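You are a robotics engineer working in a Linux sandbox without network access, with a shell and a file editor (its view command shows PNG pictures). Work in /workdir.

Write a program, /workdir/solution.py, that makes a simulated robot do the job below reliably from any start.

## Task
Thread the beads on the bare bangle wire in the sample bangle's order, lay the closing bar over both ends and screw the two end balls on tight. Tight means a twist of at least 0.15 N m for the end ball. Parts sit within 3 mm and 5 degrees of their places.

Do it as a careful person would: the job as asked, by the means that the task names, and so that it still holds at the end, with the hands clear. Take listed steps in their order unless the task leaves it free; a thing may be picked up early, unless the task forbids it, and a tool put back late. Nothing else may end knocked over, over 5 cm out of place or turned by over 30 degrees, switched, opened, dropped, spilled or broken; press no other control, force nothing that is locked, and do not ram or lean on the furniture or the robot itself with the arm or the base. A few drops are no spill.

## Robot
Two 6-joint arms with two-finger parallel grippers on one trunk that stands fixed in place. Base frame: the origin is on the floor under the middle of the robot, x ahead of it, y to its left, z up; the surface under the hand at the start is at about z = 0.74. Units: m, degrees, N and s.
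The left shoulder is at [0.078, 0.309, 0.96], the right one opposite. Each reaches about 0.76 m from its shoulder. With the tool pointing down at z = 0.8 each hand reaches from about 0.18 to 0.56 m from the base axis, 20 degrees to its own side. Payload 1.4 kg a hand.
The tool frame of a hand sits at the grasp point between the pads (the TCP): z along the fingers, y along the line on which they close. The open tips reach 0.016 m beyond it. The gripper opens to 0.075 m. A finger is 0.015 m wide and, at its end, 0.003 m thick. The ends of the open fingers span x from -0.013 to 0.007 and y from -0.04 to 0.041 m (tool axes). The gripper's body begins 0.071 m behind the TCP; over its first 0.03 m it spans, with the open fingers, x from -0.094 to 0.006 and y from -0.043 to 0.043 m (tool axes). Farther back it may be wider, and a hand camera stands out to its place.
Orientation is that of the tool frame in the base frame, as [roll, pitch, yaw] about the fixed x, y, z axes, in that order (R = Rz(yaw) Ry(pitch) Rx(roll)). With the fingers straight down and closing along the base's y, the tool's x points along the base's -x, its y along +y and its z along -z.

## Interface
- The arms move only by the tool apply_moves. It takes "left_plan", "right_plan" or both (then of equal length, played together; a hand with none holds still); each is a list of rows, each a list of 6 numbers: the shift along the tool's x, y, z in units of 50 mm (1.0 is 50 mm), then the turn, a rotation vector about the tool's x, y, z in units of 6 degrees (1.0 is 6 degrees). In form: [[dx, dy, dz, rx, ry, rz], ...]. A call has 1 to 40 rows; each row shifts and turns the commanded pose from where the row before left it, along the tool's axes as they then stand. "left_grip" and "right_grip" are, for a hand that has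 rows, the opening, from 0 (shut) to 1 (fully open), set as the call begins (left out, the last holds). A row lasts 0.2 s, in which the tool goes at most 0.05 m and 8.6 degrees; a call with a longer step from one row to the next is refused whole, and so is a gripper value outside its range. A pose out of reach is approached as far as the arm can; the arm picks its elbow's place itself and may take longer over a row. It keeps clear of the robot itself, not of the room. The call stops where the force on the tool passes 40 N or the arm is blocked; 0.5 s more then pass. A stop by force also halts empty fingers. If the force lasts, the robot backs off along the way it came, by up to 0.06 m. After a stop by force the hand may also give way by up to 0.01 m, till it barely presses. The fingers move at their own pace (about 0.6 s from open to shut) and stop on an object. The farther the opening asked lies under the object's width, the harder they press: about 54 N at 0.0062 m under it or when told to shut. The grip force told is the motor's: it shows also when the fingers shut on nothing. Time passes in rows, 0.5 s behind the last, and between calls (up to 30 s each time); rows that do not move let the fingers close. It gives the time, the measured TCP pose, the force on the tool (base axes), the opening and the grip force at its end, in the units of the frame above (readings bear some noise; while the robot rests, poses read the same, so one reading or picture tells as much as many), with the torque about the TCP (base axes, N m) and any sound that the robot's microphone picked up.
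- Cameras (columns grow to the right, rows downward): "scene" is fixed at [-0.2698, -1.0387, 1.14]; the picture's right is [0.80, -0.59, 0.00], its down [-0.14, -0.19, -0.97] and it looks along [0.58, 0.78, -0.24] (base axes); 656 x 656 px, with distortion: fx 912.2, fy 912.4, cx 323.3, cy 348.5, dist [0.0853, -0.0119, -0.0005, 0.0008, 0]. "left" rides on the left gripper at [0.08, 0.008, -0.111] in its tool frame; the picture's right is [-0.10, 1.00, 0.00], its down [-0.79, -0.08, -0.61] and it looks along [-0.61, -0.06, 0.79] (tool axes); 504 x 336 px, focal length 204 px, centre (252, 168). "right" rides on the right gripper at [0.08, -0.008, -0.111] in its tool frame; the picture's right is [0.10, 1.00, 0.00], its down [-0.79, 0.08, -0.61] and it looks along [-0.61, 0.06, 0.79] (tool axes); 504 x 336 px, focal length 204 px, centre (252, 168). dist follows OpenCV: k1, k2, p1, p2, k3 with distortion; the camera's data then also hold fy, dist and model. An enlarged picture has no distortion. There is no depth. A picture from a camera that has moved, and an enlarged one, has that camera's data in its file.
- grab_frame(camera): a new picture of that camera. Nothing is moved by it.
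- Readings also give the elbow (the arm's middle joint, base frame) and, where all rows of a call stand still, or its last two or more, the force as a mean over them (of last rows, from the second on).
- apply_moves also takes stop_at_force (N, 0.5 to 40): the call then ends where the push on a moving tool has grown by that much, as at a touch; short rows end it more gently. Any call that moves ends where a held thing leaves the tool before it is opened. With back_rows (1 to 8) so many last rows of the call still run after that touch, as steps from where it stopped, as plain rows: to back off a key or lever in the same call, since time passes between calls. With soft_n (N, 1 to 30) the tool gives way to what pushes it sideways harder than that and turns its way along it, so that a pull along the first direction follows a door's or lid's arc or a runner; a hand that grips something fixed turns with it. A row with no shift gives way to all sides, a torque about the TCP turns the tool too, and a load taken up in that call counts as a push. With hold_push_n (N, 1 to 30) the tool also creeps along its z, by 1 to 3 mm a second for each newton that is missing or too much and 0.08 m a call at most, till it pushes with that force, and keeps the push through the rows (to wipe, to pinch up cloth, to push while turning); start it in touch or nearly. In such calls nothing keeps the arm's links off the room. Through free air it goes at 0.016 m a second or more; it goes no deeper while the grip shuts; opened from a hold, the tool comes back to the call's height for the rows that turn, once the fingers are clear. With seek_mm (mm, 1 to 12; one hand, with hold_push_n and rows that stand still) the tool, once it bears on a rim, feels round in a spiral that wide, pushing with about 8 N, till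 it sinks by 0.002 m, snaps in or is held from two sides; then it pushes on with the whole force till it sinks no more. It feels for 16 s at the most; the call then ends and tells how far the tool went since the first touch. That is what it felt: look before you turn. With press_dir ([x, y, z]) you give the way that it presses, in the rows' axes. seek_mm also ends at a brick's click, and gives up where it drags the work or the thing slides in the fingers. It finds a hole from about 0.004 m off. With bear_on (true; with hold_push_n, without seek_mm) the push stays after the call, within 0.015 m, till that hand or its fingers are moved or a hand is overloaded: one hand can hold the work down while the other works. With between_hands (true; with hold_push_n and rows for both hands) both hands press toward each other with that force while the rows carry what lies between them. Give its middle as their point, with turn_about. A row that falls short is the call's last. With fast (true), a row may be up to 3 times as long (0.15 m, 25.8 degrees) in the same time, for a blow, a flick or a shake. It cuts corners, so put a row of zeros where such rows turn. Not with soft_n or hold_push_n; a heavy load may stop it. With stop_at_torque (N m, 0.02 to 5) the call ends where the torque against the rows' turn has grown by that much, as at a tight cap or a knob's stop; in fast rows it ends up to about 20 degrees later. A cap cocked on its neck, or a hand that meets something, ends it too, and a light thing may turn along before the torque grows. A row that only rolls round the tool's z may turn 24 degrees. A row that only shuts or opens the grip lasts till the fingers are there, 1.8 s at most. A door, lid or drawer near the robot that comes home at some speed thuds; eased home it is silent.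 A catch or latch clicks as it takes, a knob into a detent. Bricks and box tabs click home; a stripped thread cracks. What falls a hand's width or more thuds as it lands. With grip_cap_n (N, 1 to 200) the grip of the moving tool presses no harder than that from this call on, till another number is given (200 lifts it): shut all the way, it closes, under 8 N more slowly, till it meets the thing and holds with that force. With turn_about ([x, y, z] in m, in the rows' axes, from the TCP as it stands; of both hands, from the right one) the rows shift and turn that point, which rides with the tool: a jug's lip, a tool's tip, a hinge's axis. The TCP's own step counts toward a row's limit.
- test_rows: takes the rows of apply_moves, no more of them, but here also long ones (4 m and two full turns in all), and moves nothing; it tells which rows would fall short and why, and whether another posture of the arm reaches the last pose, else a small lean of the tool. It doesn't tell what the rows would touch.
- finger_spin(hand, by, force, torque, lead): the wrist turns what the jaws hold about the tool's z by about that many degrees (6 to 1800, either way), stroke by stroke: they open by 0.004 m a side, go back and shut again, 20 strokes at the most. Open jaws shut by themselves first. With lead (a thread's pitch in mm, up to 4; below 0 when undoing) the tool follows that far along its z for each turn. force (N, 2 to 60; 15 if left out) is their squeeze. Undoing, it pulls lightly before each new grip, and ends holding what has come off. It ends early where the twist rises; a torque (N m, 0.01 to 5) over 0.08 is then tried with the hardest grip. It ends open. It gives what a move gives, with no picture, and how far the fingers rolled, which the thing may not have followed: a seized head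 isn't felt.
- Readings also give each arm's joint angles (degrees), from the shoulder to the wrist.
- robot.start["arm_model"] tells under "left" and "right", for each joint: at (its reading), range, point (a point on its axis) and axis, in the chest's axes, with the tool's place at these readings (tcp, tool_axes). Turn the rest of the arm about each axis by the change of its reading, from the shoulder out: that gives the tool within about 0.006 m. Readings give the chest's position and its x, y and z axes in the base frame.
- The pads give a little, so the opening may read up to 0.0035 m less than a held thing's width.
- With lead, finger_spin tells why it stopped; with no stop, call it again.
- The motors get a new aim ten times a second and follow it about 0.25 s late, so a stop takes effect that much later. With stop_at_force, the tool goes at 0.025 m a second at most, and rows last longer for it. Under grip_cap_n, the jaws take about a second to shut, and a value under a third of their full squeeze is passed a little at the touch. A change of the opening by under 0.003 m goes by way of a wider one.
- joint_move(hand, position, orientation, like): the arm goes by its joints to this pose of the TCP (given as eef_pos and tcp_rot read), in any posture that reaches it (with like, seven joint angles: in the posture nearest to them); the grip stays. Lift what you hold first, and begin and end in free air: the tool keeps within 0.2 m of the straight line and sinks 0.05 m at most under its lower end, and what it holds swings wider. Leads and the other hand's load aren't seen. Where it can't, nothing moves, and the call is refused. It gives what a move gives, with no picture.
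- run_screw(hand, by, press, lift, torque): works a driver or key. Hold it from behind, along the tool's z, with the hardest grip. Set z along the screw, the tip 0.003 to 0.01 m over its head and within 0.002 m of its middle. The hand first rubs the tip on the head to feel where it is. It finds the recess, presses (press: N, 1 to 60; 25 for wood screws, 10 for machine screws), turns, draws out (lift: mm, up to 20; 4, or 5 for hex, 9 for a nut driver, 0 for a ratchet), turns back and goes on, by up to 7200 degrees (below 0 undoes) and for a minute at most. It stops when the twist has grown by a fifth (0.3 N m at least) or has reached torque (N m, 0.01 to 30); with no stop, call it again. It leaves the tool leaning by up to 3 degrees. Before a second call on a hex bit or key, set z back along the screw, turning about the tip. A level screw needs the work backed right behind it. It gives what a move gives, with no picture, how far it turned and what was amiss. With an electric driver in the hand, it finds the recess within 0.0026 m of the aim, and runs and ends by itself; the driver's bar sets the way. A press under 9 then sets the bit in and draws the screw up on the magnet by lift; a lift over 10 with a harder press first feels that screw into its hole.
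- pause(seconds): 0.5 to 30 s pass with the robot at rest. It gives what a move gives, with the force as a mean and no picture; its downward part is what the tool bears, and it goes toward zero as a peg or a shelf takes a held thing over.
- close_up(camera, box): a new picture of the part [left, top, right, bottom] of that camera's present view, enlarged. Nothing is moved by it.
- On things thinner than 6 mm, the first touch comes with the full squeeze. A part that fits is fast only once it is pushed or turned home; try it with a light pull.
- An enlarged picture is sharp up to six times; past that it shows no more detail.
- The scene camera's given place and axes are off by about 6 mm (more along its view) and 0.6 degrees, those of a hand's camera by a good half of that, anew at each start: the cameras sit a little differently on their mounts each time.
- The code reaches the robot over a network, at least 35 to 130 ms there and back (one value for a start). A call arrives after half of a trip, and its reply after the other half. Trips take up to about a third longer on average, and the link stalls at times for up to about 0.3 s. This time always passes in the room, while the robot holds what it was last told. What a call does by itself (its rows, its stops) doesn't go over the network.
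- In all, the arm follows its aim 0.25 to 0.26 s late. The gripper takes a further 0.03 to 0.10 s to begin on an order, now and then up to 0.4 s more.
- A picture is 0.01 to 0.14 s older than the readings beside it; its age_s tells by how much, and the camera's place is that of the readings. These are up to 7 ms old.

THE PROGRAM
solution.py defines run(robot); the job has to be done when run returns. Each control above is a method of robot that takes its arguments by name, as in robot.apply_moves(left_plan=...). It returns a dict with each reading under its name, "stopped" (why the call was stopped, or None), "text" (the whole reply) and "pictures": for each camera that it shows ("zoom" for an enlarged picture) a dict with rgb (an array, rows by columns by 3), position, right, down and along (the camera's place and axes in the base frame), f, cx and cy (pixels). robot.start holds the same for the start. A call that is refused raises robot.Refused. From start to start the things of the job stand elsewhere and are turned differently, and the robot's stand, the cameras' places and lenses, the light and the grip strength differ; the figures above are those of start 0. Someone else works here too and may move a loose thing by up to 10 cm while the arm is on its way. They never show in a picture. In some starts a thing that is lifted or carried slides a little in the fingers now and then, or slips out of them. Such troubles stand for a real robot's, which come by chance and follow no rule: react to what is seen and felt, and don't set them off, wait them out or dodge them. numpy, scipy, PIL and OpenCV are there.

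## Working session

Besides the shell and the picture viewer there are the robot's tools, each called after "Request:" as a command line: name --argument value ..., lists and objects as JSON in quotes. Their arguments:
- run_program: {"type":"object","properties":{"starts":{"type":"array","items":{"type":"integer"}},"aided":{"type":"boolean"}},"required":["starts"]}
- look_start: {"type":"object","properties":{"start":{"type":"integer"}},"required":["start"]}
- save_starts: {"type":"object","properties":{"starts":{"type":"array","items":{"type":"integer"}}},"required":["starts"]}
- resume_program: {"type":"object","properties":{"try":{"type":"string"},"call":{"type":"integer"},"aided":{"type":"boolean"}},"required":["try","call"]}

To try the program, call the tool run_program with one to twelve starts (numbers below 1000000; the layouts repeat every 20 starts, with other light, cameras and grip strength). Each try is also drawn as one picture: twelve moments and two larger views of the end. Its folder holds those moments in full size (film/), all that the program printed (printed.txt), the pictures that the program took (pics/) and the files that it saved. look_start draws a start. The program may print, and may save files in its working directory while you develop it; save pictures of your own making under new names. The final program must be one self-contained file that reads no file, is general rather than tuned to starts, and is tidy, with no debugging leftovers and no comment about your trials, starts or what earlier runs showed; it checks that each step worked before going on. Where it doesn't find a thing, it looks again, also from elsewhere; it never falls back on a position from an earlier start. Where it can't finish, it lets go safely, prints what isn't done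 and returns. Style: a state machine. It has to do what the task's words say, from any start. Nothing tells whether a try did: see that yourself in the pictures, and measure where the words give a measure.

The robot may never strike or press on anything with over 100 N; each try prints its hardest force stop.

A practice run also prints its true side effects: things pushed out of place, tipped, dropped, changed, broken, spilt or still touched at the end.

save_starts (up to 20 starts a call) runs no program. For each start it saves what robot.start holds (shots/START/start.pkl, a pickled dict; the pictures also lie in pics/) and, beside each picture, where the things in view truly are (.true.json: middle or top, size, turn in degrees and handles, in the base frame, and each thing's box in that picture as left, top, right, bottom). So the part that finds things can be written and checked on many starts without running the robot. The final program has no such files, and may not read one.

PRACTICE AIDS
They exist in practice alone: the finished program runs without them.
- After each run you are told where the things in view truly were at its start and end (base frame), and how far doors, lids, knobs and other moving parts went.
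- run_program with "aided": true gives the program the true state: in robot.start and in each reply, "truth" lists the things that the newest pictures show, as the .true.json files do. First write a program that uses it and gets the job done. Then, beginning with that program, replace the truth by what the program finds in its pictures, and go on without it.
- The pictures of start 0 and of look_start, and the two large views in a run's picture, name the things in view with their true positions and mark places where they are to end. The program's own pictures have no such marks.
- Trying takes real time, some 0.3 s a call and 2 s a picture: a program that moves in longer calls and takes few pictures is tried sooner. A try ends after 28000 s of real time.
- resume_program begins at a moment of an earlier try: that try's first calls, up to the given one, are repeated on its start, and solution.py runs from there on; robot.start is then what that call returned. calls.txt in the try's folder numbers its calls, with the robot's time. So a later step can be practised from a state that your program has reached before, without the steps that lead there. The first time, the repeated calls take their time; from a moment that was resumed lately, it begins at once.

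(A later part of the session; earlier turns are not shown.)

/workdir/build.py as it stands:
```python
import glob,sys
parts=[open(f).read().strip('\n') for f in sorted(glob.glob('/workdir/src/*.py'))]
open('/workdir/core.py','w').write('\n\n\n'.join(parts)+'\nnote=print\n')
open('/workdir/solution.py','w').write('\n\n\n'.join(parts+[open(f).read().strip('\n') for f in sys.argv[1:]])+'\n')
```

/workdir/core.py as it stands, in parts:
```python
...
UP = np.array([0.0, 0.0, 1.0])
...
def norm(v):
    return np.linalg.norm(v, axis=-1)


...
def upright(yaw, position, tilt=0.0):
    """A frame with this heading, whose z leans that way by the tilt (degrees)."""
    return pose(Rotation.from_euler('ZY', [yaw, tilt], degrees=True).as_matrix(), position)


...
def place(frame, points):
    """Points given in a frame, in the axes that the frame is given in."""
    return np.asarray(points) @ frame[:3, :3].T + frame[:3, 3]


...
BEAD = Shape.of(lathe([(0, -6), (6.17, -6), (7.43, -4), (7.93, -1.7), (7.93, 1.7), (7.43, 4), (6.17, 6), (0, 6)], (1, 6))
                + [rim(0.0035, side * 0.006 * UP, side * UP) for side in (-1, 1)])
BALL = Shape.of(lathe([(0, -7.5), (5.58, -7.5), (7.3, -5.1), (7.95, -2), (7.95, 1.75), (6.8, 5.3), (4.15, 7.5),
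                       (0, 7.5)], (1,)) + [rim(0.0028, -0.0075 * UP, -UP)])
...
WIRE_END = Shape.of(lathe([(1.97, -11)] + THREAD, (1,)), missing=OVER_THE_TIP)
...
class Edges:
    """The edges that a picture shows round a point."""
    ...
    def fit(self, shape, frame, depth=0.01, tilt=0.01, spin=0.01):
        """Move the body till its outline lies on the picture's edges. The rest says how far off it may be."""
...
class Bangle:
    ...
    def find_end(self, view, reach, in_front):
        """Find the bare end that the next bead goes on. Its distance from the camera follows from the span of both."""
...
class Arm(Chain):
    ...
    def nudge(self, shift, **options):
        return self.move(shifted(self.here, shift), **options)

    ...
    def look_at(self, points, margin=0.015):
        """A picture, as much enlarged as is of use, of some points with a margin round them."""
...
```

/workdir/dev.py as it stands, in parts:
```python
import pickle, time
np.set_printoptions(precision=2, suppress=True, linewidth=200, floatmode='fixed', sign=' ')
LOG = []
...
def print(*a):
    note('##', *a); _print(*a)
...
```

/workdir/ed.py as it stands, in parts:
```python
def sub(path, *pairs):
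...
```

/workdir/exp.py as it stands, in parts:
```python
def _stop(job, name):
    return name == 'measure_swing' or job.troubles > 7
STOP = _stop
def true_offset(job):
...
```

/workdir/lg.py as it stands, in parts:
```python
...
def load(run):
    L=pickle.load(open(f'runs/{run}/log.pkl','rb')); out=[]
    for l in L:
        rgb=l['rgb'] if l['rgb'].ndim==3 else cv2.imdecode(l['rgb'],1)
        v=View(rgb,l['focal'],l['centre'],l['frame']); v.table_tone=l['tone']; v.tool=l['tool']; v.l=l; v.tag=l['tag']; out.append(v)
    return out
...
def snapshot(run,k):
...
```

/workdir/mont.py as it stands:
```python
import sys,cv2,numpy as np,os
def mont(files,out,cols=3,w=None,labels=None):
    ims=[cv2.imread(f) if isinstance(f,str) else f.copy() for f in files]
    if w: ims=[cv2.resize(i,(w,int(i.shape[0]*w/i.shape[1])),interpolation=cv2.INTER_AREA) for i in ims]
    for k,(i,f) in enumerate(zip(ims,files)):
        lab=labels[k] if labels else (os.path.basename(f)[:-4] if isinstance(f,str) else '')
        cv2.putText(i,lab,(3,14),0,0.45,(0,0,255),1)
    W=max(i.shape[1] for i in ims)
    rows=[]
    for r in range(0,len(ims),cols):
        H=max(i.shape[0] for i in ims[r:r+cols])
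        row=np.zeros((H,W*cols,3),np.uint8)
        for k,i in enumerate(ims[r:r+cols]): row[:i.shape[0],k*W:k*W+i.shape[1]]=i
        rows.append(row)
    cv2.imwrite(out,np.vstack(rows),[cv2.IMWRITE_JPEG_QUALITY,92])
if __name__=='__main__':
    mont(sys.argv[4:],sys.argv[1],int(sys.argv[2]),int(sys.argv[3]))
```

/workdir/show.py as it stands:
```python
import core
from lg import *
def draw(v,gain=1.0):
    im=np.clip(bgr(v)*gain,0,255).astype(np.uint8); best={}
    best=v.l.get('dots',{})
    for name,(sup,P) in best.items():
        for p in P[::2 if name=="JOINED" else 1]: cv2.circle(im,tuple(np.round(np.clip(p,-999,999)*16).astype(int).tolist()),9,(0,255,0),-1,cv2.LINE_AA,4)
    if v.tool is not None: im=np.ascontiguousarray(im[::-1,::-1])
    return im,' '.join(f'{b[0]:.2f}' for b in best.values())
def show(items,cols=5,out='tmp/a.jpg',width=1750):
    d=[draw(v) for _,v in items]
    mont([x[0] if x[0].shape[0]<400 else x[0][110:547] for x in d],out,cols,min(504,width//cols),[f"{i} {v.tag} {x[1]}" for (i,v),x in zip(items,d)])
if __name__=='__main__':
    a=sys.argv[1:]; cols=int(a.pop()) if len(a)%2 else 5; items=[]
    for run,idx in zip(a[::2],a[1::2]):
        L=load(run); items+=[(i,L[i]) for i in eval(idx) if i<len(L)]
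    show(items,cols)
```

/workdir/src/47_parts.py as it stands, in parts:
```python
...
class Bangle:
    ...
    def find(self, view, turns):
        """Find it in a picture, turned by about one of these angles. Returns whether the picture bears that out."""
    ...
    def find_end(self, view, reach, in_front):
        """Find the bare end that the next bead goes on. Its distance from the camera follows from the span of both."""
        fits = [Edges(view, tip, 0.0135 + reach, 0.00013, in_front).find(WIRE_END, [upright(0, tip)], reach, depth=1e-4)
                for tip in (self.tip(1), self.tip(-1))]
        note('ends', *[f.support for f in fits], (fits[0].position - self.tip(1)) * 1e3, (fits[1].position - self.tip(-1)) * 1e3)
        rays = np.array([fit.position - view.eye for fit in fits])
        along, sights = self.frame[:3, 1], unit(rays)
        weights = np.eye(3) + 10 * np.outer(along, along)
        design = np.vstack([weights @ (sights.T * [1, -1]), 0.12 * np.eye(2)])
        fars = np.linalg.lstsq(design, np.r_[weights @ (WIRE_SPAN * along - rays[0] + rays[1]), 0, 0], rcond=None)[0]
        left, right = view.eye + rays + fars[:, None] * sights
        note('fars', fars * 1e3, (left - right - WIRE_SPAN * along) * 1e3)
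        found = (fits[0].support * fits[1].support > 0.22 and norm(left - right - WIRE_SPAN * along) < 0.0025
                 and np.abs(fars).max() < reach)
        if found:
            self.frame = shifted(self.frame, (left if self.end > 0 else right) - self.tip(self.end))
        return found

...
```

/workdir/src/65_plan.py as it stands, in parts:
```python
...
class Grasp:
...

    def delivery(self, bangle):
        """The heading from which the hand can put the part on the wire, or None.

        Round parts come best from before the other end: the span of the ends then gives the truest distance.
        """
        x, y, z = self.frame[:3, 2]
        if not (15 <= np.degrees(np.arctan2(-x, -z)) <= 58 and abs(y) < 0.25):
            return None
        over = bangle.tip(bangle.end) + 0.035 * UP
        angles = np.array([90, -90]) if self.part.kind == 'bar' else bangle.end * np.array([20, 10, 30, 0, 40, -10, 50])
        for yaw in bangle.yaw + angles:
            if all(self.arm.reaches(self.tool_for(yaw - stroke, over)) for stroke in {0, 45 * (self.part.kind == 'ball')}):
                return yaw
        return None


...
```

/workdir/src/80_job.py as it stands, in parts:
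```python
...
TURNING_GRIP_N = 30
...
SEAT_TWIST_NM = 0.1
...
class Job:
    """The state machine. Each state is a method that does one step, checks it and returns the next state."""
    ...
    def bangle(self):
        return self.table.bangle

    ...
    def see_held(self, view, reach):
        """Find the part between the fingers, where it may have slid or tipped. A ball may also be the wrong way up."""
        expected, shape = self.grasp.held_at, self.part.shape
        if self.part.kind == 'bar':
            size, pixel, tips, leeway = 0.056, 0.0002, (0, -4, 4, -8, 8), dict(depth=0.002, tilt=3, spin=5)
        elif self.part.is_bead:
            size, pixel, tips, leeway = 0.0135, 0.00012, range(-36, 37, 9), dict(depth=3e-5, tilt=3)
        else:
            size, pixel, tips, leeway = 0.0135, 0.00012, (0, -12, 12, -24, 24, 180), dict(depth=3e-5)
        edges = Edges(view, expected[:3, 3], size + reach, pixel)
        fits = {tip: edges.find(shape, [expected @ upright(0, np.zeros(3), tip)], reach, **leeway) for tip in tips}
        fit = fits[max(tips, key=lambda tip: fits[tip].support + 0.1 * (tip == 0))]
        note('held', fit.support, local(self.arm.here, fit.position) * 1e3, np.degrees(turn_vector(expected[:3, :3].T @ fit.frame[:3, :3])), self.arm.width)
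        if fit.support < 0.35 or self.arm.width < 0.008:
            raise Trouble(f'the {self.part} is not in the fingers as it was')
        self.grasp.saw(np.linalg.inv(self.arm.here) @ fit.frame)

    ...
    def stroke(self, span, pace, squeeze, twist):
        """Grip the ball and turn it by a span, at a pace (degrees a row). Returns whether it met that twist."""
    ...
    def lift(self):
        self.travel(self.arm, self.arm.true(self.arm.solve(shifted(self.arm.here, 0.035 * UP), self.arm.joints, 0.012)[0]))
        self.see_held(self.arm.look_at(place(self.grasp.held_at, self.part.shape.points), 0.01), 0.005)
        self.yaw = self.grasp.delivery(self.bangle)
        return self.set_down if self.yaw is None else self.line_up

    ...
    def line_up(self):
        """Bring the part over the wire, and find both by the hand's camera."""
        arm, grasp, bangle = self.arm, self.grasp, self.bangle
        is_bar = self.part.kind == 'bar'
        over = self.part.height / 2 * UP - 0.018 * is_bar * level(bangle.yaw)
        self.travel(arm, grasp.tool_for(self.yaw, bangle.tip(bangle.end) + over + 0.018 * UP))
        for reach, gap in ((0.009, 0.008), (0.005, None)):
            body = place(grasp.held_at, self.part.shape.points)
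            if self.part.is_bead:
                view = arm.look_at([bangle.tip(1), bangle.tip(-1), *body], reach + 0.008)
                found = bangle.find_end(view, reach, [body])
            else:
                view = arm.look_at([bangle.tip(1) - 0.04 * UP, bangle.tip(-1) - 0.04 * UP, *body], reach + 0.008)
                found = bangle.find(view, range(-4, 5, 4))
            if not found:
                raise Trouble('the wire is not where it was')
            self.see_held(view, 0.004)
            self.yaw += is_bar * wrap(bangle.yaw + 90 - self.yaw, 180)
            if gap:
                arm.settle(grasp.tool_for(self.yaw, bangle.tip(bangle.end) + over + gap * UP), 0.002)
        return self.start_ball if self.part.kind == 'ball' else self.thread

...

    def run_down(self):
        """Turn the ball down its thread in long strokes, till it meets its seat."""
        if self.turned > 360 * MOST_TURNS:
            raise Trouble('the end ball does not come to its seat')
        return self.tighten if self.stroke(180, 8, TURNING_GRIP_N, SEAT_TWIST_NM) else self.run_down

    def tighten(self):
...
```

View /workdir/tmp/a.jpg

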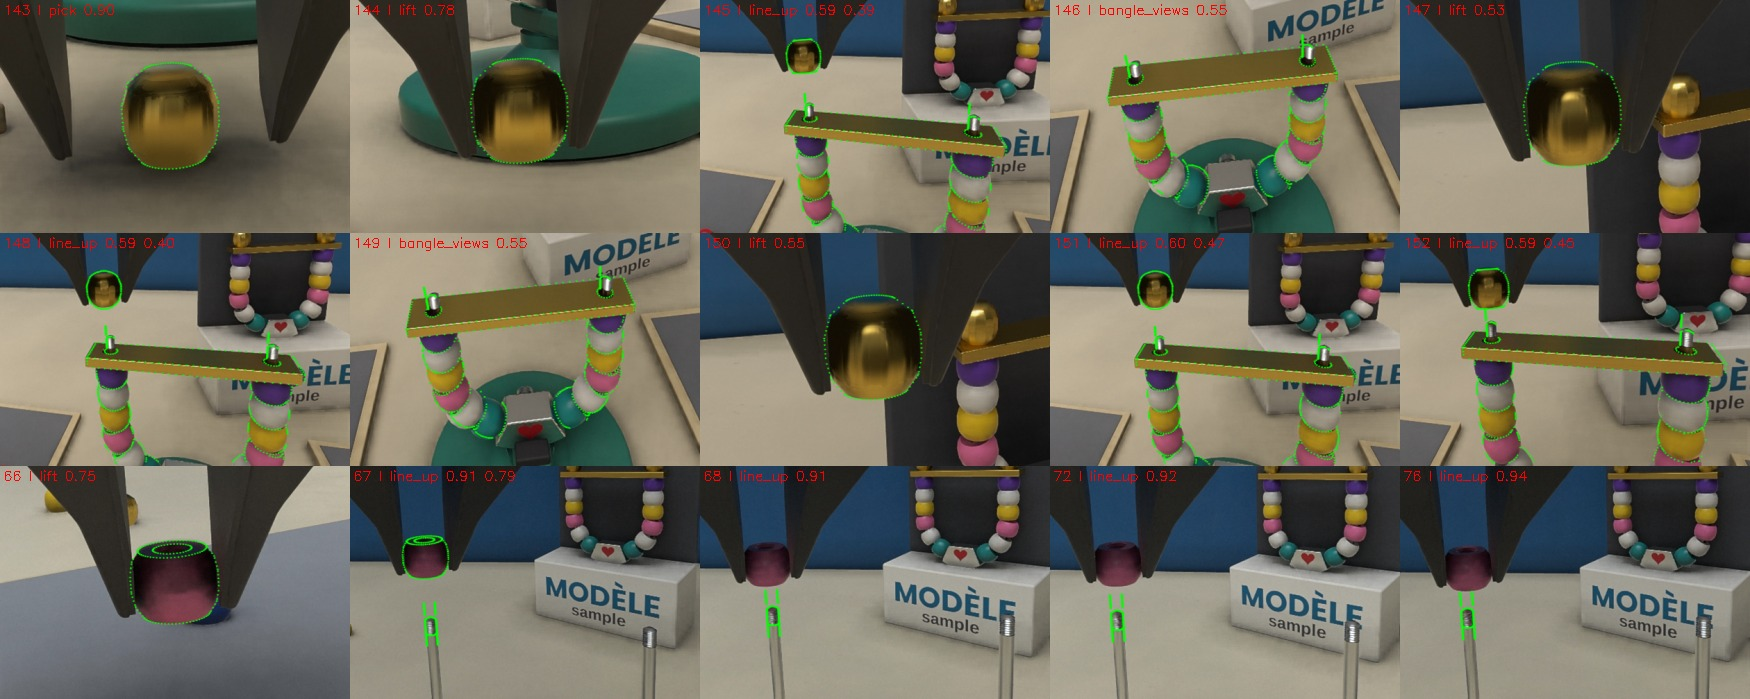

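```bash
cd /workdir && grep -E '^\[(6[7-9]|7[0-9]|80)\]' runs/027_start113/trace.txt | grep -E 'ends|fars|##|wire' | cut -c1-160; echo; grep -E '^\[(2[89]|3[0-9]|4[0-9]|5[0-9]|6[0-3])\]' runs/027_start118/trace.txt | cut -c1-160 | grep -v -E 'sunk|true|above'; python3 show.py 027_start118 "[30,31,32,33,34,35,36,56,59,62]" 5
```

```text
[67] ends 0.909 0.774 [-0.01 -1.32 -0.88] [-0.22 -1.33  0.12]
[67] fars [-0.26  0.36] [-0.34 -0.00 -0.74]
[68] ends 0.909 0.57 [ 0.50 -0.62  0.82] [ 1.46 -1.02  4.05]
[68] fars [-1.00 -0.70] [-1.21 -0.00 -3.11]
[68] ## line_up: the wire is not where it was
[68] >> find_wire call 179 snap 46 t=273 real=212 4
[69] wire 0.56 [491.37 -52.83 865.90] -0.197
[71] ends 0.909 0.839 [ 0.45 -1.85 -0.19] [ 0.18 -1.39  0.96]
[71] fars [ 0.73  1.48] [-0.40  0.00 -0.83]
[72] ends 0.925 0.522 [-0.30  0.10 -0.65] [ 1.71  0.03  4.16]
[72] fars [-0.08 -0.21] [-1.89  0.00 -4.85]
[72] ## line_up: the wire is not where it was
[72] >> find_wire call 189 snap 50 t=287 real=225 4
[73] wire 0.57 [491.38 -52.87 865.97] -0.065
[75] ends 0.952 0.801 [ 0.34 -1.86 -0.48] [ 0.05 -1.31  0.65]
[75] fars [ 0.93  1.67] [-0.38 -0.00 -0.81]
[76] ends 0.941 0.613 [-0.20 -0.02 -0.51] [ 1.23 -0.20  3.19]
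[76] fars [-0.39 -0.40] [-1.41  0.00 -3.70]
[76] ## line_up: the wire is not where it was
[76] >> find_wire call 199 snap 54 t=301 real=238 4
[77] wire 0.57 [491.78 -52.14 866.03] 0.004
[79] ends 0.925 0.796 [ 0.43 -2.26 -0.54] [-0.12 -1.94  0.60]
[79] fars [ 0.30  1.28] [-0.33 -0.00 -0.73]
[80] ends 0.941 0.753 [-0.35  0.12 -0.79] [ 0.02  0.35 -0.07]
[80] fars [ 0.54  0.44] [-0.29 -0.00 -0.75]

[28] wire 0.797 [497.09 -45.81 865.70] 0.478
[28] >> read_sample call 48 snap 2 t=72 real=81 0
[29] wire 0.484 [ 733.07 -159.34  892.23] -47.293
[29] sample ['teal', 'teal', 'white', 'white', 'pink', 'pink', 'yellow', 'yellow', 'white', 'white', 'purple', 'purple']
[29] >> choose call 50 snap 3 t=75 real=84 0
[29] >> inspect call 50 snap 4 t=75 real=84 0
[30] inspect teal bead 0.785 [ 510.75 -203.08  750.11] [-0.00  0.00  1.00]
[30] >> plan call 53 snap 5 t=87 real=89 0
[30] >> pick call 53 snap 6 t=87 real=89 0
[30] pick right [  11.44  140.00    0.00] [  3.10   0.00  12.10] 0.032
[31]   fit 0.265 [-4.25 -2.75 -5.99] [28.27 -3.30 36.02] [-0.26  0.07 -0.00]
[31] ## pick: the teal bead is not where it was
[31] >> recover call 55 snap 7 t=91 real=91 0
[31] >> choose call 57 snap 8 t=93 real=92 0
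[31] >> inspect call 57 snap 9 t=93 real=92 0
[32] inspect teal bead 0 [ 510.75 -203.08  750.11] [-0.00  0.00  1.00]
[33] ## inspect: the teal bead is not where it was
[33] >> recover call 60 snap 10 t=96 real=95 0
[33] >> choose call 62 snap 11 t=99 real=96 0
[33] >> inspect call 62 snap 12 t=99 real=96 0
[34] inspect teal bead 0.807 [ 446.12 -226.14  752.41] [-0.00 -0.00  1.00]
[34] >> plan call 64 snap 13 t=101 real=97 0
[34] >> pick call 64 snap 14 t=101 real=97 0
[34] pick right [   8.54  140.00    0.00] [  3.10   0.00  12.10] 0.032
[35]   fit 0.824 [-0.32  1.63 -2.70] [ 22.98   2.07  37.15] [-0.13  0.86  0.00]
[36]   fit 0.877 [-0.30 -0.50  0.10] [  9.99   1.35  21.07] [-0.07  0.69  0.00]
[37]   fit 0.858 [-0.73 -0.45  0.06] [ 3.47 -0.73 11.57] [ 0.03  0.22 -0.00]
[37] >> lift call 71 snap 15 t=109 real=102 0
[38] held 0.784 [ 1.88 -0.11 11.10] [ 0.52  0.36 -0.00] 0.015
[38] >> line_up call 74 snap 16 t=112 real=105 0
[39] ends 0.903 0.898 [-0.67 -0.04 -1.32] [-0.86 -0.55 -1.60]
[39] fars [-1.08 -0.95] [ 0.15  0.00  0.30]
[39] held 0.716 [ 1.90 -0.06 11.12] [ 0.09  0.37  0.00] 0.015
[40] ends 0.914 0.817 [-0.23  0.14 -0.33] [-0.31  0.19 -0.75]
[40] fars [ 0.12  0.01] [ 0.17  0.00  0.38]
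[40] held 0.735 [ 1.90 -0.11 11.13] [ 0.01  0.01  0.00] 0.015
[40] >> thread call 79 snap 17 t=118 real=110 0
[40] >> check call 86 snap 18 t=127 real=116 0
[41] wire 0.8 [495.80 -45.03 864.86] 0.442
[41] check teal bead 0.607 [-0.50  0.46 -0.26] teal
[41] >> advance call 88 snap 19 t=129 real=118 0
[41] >> choose call 88 snap 20 t=129 real=118 1
[41] >> inspect call 88 snap 21 t=129 real=118 1
[42] inspect teal bead 0.86 [ 586.29 -454.86  741.45] [ 0.00  0.00  1.00]
[42] >> plan call 90 snap 22 t=134 real=122 1
[42] >> drag call 90 snap 23 t=134 real=124 1
[42] drag right [-16.42 120.00  90.00]
[43]   fit 0.847 [-1.23  1.52  0.28]
[44]   on [ 1.12 -0.46  1.18]
[45]   off [ 2.47 -2.18  3.19]
[45] >> choose call 102 snap 24 t=155 real=135 1
[45] >> inspect call 102 snap 25 t=155 real=135 1
[46] inspect teal bead 0.835 [ 554.10 -448.41  741.36] [ 0.00  0.00  1.00]
[46] >> plan call 104 snap 26 t=160 real=138 1
[46] >> pick call 104 snap 27 t=160 real=141 1
[46] pick right [-89.92 180.00   0.00] [  0.50   0.00  11.20] 0.032
[47]   fit 0.792 [ 0.32  3.06 -1.55] [ 3.76 -0.65 46.32] [-0.22  0.13 -0.00]
[48]   fit 0.84 [ 0.90  0.46  1.40] [ 0.72 -0.09 22.23] [ 0.63 -1.13  0.00]
[49]   fit 0.83 [-1.39  0.12 -0.49] [-0.42  1.74 10.12] [ 0.95 -0.89  0.00]
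[49] >> lift call 116 snap 28 t=177 real=149 1
[50] held 0.826 [-0.45  0.00  9.10] [-0.12  0.41 -0.00] 0.015
[50] >> set_down call 120 snap 29 t=181 real=152 1
[50] set [-0.36  0.49 -2.21]
[50] >> choose call 126 snap 30 t=194 real=161 1
[50] >> inspect call 126 snap 31 t=194 real=161 1
[51] inspect teal bead 0.855 [363.37 -19.05 742.56] [ 0.00 -0.00  1.00]
[51] >> plan call 128 snap 32 t=197 real=164 1
[51] >> pick call 128 snap 33 t=197 real=164 1
[51] pick left [-45.50 140.00  -0.00] [  3.10   0.00  12.10] 0.032
[52]   fit 0.782 [-3.47 -4.79  0.70] [17.11 -6.30 34.57] [-0.42  0.61 -0.00]
[53]   fit 0.798 [ 0.41  0.98  0.05] [ 12.58   1.70  20.65] [-0.55  0.58  0.00]
[54]   fit 0.846 [-0.94  0.37  1.24] [ 2.33 -0.34 11.10] [-0.70  0.42  0.00]
[54] >> lift call 139 snap 34 t=216 real=173 1
[55] held 0.784 [ 1.32 -0.08 11.81] [-0.65  0.03 -0.00] 0.015
[55] >> line_up call 142 snap 35 t=218 real=175 1
[56] ends 0.919 0.366 [ 0.20 -1.53 -0.03] [ 3.22  0.42  6.04]
[56] fars [ 4.09  4.30] [-3.12 -0.03 -6.24]
[56] ## line_up: the wire is not where it was
[56] >> recover call 145 snap 36 t=223 real=178 1
[56] >> find_wire call 146 snap 37 t=225 real=180 1
[57] wire 0.784 [495.74 -47.08 865.38] 0.548
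[57] >> lift call 148 snap 38 t=226 real=183 1
[58] held 0.753 [ 1.34 -0.10 11.83] [-0.05  0.07  0.00] 0.015
[58] >> line_up call 150 snap 39 t=230 real=185 1
[59] ends 0.935 0.306 [-0.44  1.72 -0.31] [ 3.70  2.26  5.56]
[59] fars [ 1.81  0.74] [-3.19 -0.04 -6.40]
[59] ## line_up: the wire is not where it was
[59] >> recover call 153 snap 40 t=233 real=188 1
[59] >> find_wire call 154 snap 41 t=234 real=189 1
[60] wire 0.792 [495.37 -47.57 865.77] 0.495
[60] >> lift call 156 snap 42 t=236 real=192 1
[61] held 0.772 [ 1.34 -0.08 11.83] [ 0.01 -0.03 -0.00] 0.015
[61] >> line_up call 158 snap 43 t=239 real=195 1
[62] ends 0.952 0.591 [-0.37  1.39 -0.23] [ 0.60  1.58 -0.02]
[62] fars [ 0.90  0.16] [-0.32 -0.00 -0.56]
[62] held 0.728 [ 1.34 -0.05 11.83] [ 0.13 -0.14 -0.00] 0.015
[63] ends 0.919 0.651 [-0.36  0.02 -0.82] [-0.11 -0.03 -0.17]
[63] fars [-0.12 -0.10] [-0.27 -0.00 -0.64]
[63] held 0.735 [ 1.35 -0.08 11.84] [ 0.01  0.15 -0.00] 0.015
[63] >> thread call 163 snap 44 t=244 real=200 1
[63] >> check call 171 snap 45 t=253 real=206 1
```

View /workdir/tmp/a.jpg

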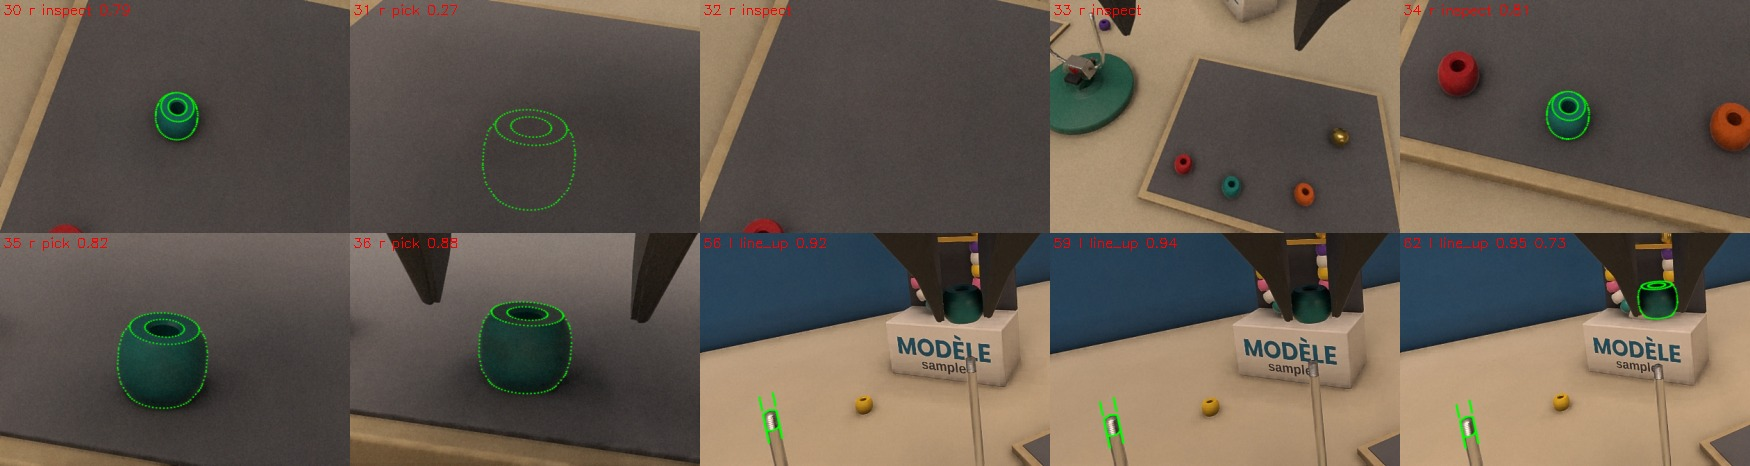

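```bash
cd /workdir && cat ed.py && python3 - <<'E'
from ed import sub
sub('src/47_parts.py', '''        fits = [Edges(view, tip, 0.0135 + reach, 0.00013, in_front).find(WIRE_END, [upright(0, tip)], reach, depth=1e-4)
                for tip in (self.tip(1), self.tip(-1))]
''','''        tips = np.array([self.tip(1), self.tip(-1)])
        edges = [Edges(view, tip, 0.015 + reach, 0.00013, in_front) for tip in tips]
        for leeway in (reach, 0.0018):
            fits = [near.find(WIRE_END, [upright(0, tip)], leeway, depth=1e-4) for near, tip in zip(edges, tips)]
            clearer = np.argmax([fit.support for fit in fits])
            tips += fits[clearer].position - tips[clearer]
''')
sub('src/65_plan.py','def delivery(self, bangle):','def delivery(self, bangle, attempt=0):','for yaw in bangle.yaw + angles:','for yaw in bangle.yaw + np.roll(angles, -attempt):',
 '"""The heading from which the hand can put the part on the wire, or None.','"""A heading from which the hand can put the part on the wire, another for each attempt; or None.')
sub('src/80_job.py','self.grasp.delivery(self.bangle)','self.grasp.delivery(self.bangle, self.troubles)',
 '            self.see_held(view, 0.004)\n',"            self.see_held(arm.look_at(body, 0.01) if self.part.kind == 'ball' else view, 0.004)\n")
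E
cat lg.py; cat an46.py
```

```text
def sub(path, *pairs):
    s=open('/workdir/'+path).read()
    for a,b in zip(pairs[::2],pairs[1::2]):
        if isinstance(a,tuple):
            i=s.index(a[0]); j=s.index(a[1],i+1) if a[1] else len(s); s=s[:i]+b+s[j:]
        else:
            assert s.count(a)==1,(path,a,s.count(a)); s=s.replace(a,b)
    open('/workdir/'+path,'w').write(s)
import pickle,sys,time,glob
from core import *
from mont import mont
np.set_printoptions(precision=2,suppress=True,linewidth=200,floatmode='fixed',sign=' ')
def load(run):
    L=pickle.load(open(f'runs/{run}/log.pkl','rb')); out=[]
    for l in L:
        rgb=l['rgb'] if l['rgb'].ndim==3 else cv2.imdecode(l['rgb'],1)
        v=View(rgb,l['focal'],l['centre'],l['frame']); v.table_tone=l['tone']; v.tool=l['tool']; v.l=l; v.tag=l['tag']; out.append(v)
    return out
def bgr(v): return np.ascontiguousarray(v.rgb[:,:,::-1])
def overlay(E,fits,size=420,gain=1.3):
    im=np.clip(bgr(E.patch)*gain,0,255).astype(np.uint8); k=size/len(im); im=cv2.resize(im,(size,size),interpolation=cv2.INTER_CUBIC)
    for sh,fr in fits:
        for p in E.outline(sh,fr)[1]: cv2.circle(im,tuple(np.round(((p+.5)*k-.5)*16).astype(int).tolist()),8,(0,255,0),-1,cv2.LINE_AA,4)
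    return im
import json
def truth(s): return json.load(open(f'shots/{s%20}/pics/000_scene.true.json'))['things']
def handviews(run):
    s=int(run.split('start')[1]); st=pickle.load(open(f'shots/{s%20}/start.pkl','rb')); ch={k:Chain(st,k) for k in('left','right')}; out=[]
    for v in load(run):
        h=HandView(dict(rgb=v.rgb,f=v.focal,cx=v.centre[0]+.5,cy=v.centre[1]+.5),ch[v.l['side']],v.l['joints']); h.l=v.l; h.tag=v.tag; h.chain.table_tone=v.l['tone']; out.append(h)
    return out
def snapshot(run,k):
    import core
    d=pickle.loads(pickle.load(open(f'runs/{run}/snaps.pkl','rb'))[k][2]); s=int(run.split('start')[1].split('_')[0])%20
    class R: start=pickle.load(open(f'shots/{s}/start.pkl','rb')); Refused=KeyError
    job=Job(R); seen={}
    for a,v in zip(job.arms,d['arms']): vars(a).update(v)
    def un(x):
        if isinstance(x,list): return [un(v) for v in x]
        if isinstance(x,tuple) and len(x) and isinstance(x[0],str) and x[0].startswith('@'):
            if x[0]=='@arm': return [a for a in job.arms if a.side==x[1]][0]
            if x[0]=='@ref': return seen[x[1]]
            o=seen[x[2]]=object.__new__(getattr(core,x[1]))
            for k,v in x[3].items(): vars(o)[k]=un(v)
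            return o
        return x
    for k,v in d['job'].items(): setattr(job,k,un(v))
    return job
from an43 import *
import core
for run in sorted(r[5:] for r in glob.glob('runs/026*')):
    V=load(run); T=open(f'runs/{run}/trace.txt').read().split('\n'); out=[]; lastsn=None; big=[]
    for l in T:
        if '>>' in l: sn=int(l.split()[6])
        if '] held ' in l and sn!=lastsn:
            lastsn=sn; i=int(l[1:l.index(']')]); job=snapshot(run,sn); r=[]
            class A: here=V[i].tool; width=.015
            job.arm=job.grasp.arm=A; core.note=lambda *a:r.append(a)
            try: job.see_held(V[i],.005)
            except Trouble: pass
            out.append(r[0][1])
            if abs(r[0][3][1])>5 or r[0][1]<.45: big.append(f'{i}:{job.part.kind} {float(l.split()[2]):.2f}->{r[0][1]:.2f}/{r[0][3][1]:.0f}')
    print(run,len(out),np.percentile(out,[0,10,50]),*big)
core.note=print
for run,i in (('026_start107',29),('026_start100',29),('026_start111',29),('026_start117',29)):
    job=snapshot(run,2); b=Bangle(job.table.sample.frame); b.count=15; v=load(run)[i]; b.find(v,range(-15,16,5)); print([b.part_at(i).kind_in(v) for i in range(12)])
```

```bash
cd /workdir && python3 build.py && cat > an47.py <<'E'
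from lg import *
import core,re
for run in sorted(r[5:] for r in glob.glob('runs/02[67]*')):
    V=load(run); T=open(f'runs/{run}/trace.txt').read().split('\n'); lastsn=None; res=[]; bad=[]
    for l in T:
        if '>>' in l: sn=int(l.split()[6])
        if '] ends ' in l:
            i=int(l[1:l.index(']')])
            if sn!=lastsn: job=snapshot(run,sn); reach=.009
            else: reach=.005
            lastsn=sn; r=[]; core.note=lambda *a:r.append(a)
            body=place(V[i].tool@job.grasp.frame,BEAD.points)
            ok=job.bangle.find_end(V[i],reach,[body])
            res.append(norm(r[1][2]))
            if not ok or min(r[0][1:3])<.6 or res[-1]>1.5: bad.append(f'{i}:{ok} {r[0][1]:.2f} {r[0][2]:.2f} {r[1][1]} {res[-1]:.1f}')
    print(run,len(res),np.percentile(res,[50,90,100]),*bad,sep='  ')
job=snapshot('027_start110',131); V=load('027_start110')
for i in (144,147,150,153):
    ex=V[i].tool@job.grasp.frame; E=Edges(V[i],ex[:3,3],.0175,.00012)
    print(i,[round(E.find(BALL,[ex@upright(0,np.zeros(3),t)],.004,depth=3e-5).support,2) for t in (0,-12,12,-24,24,180)])
E
python3 an47.py
```

```text
026_start100  43  [ 0.54  1.51  2.09]  142:True 0.82 0.46 [-3.14 -3.21] 0.7  143:False 0.36 0.21 [-2.06 -2.13] 1.6  145:True 0.77 0.47 [ 0.12  0.13] 0.9  146:False 0.38 0.11 [-6.69 -7.00] 1.3  148:True 0.72 0.42 [-0.50 -0.51] 0.7  157:False 0.33 0.18 [ 0.06  0.11] 1.6  163:True 0.80 0.54 [ 0.88  0.91] 0.8  164:False 0.32 0.14 [ 3.71  3.93] 2.1  167:False 0.40 0.17 [-0.04 -0.03] 0.7  170:False 0.31 0.12 [ 0.31  0.32] 1.7  173:False 0.34 0.18 [-7.62 -7.95] 2.0
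026_start107  46  [ 0.43  1.34  3.20]  400:False 0.35 0.25 [ 2.89  3.06] 1.4  403:False 0.27 0.33 [ 1.92  2.18] 2.3  406:False 0.31 0.32 [ 5.76  6.33] 3.2  409:False 0.28 0.33 [ 3.03  3.40] 2.3  416:False 0.25 0.32 [ 1.35  1.33] 0.8  419:False 0.34 0.25 [ 2.20  2.34] 1.3  422:False 0.11 0.26 [-3.21 -3.34] 1.9  425:False 0.28 0.33 [ 2.74  2.82] 1.1
026_start111  26  [ 0.57  0.84  1.86]  84:True 0.94 0.60 [-0.17 -0.14] 0.3  145:False 0.41 0.20 [-0.15 -0.11] 1.9
026_start117  37  [ 0.56  0.72  2.18]  44:True 0.93 0.46 [-0.16 -0.16] 0.5  157:True 0.63 0.51 [-4.08 -3.79] 0.6  158:False 0.30 0.28 [-1.89 -1.77] 2.2  161:False 0.33 0.38 [-1.21 -1.21] 0.8
027_start110  24  [ 0.51  0.85  1.04]
027_start112  24  [ 0.43  0.58  0.64]
027_start113  30  [ 0.80  1.05  1.11]  36:True 0.94 0.42 [ 1.38  1.22] 0.1
027_start118  26  [ 0.45  0.69  0.75]  59:True 0.94 0.49 [ 0.76  0.68] 0.6  62:True 0.95 0.59 [ 0.91  0.81] 0.6  86:True 0.91 0.52 [-1.09 -0.99] 0.5  87:True 0.91 0.54 [-0.53 -0.46] 0.3  126:True 0.93 0.56 [-0.10 -0.11] 0.4  127:True 0.95 0.56 [-0.42 -0.37] 0.5  135:True 0.95 0.56 [-0.75 -0.70] 0.0
144 [0.74, 0.53, 0.26, 0.62, 0.35, 0.38]
147 [0.5, 0.32, 0.41, 0.38, 0.25, 0.32]
150 [0.54, 0.33, 0.39, 0.37, 0.25, 0.3]
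153 [0.58, 0.52, 0.39, 0.57, 0.22, 0.33]
```

```bash
cd /workdir && python3 - <<'E'
from ed import sub
sub('src/80_job.py','0.1 * (tip == 0)','0.14 * (tip == 0)')
sub('exp.py',"    return name == 'measure_swing' or job.troubles > 7\n","    return job.troubles > 9\n")
open('quick.py','w').write('''def run_down(self):
    self.stroke(180, 8, TURNING_GRIP_N, SEAT_TWIST_NM)
    self.arm.nudge(0.03 * UP, step=0.01)
    return self.check
Job.run_down = run_down
''')
sub('dev.py',"import pickle, time\n","import pickle, time, warnings\nwarnings.filterwarnings('ignore', 'Gimbal')\n")
E
python3 build.py dev.py exp.py quick.py
```

```text
(no output)
```

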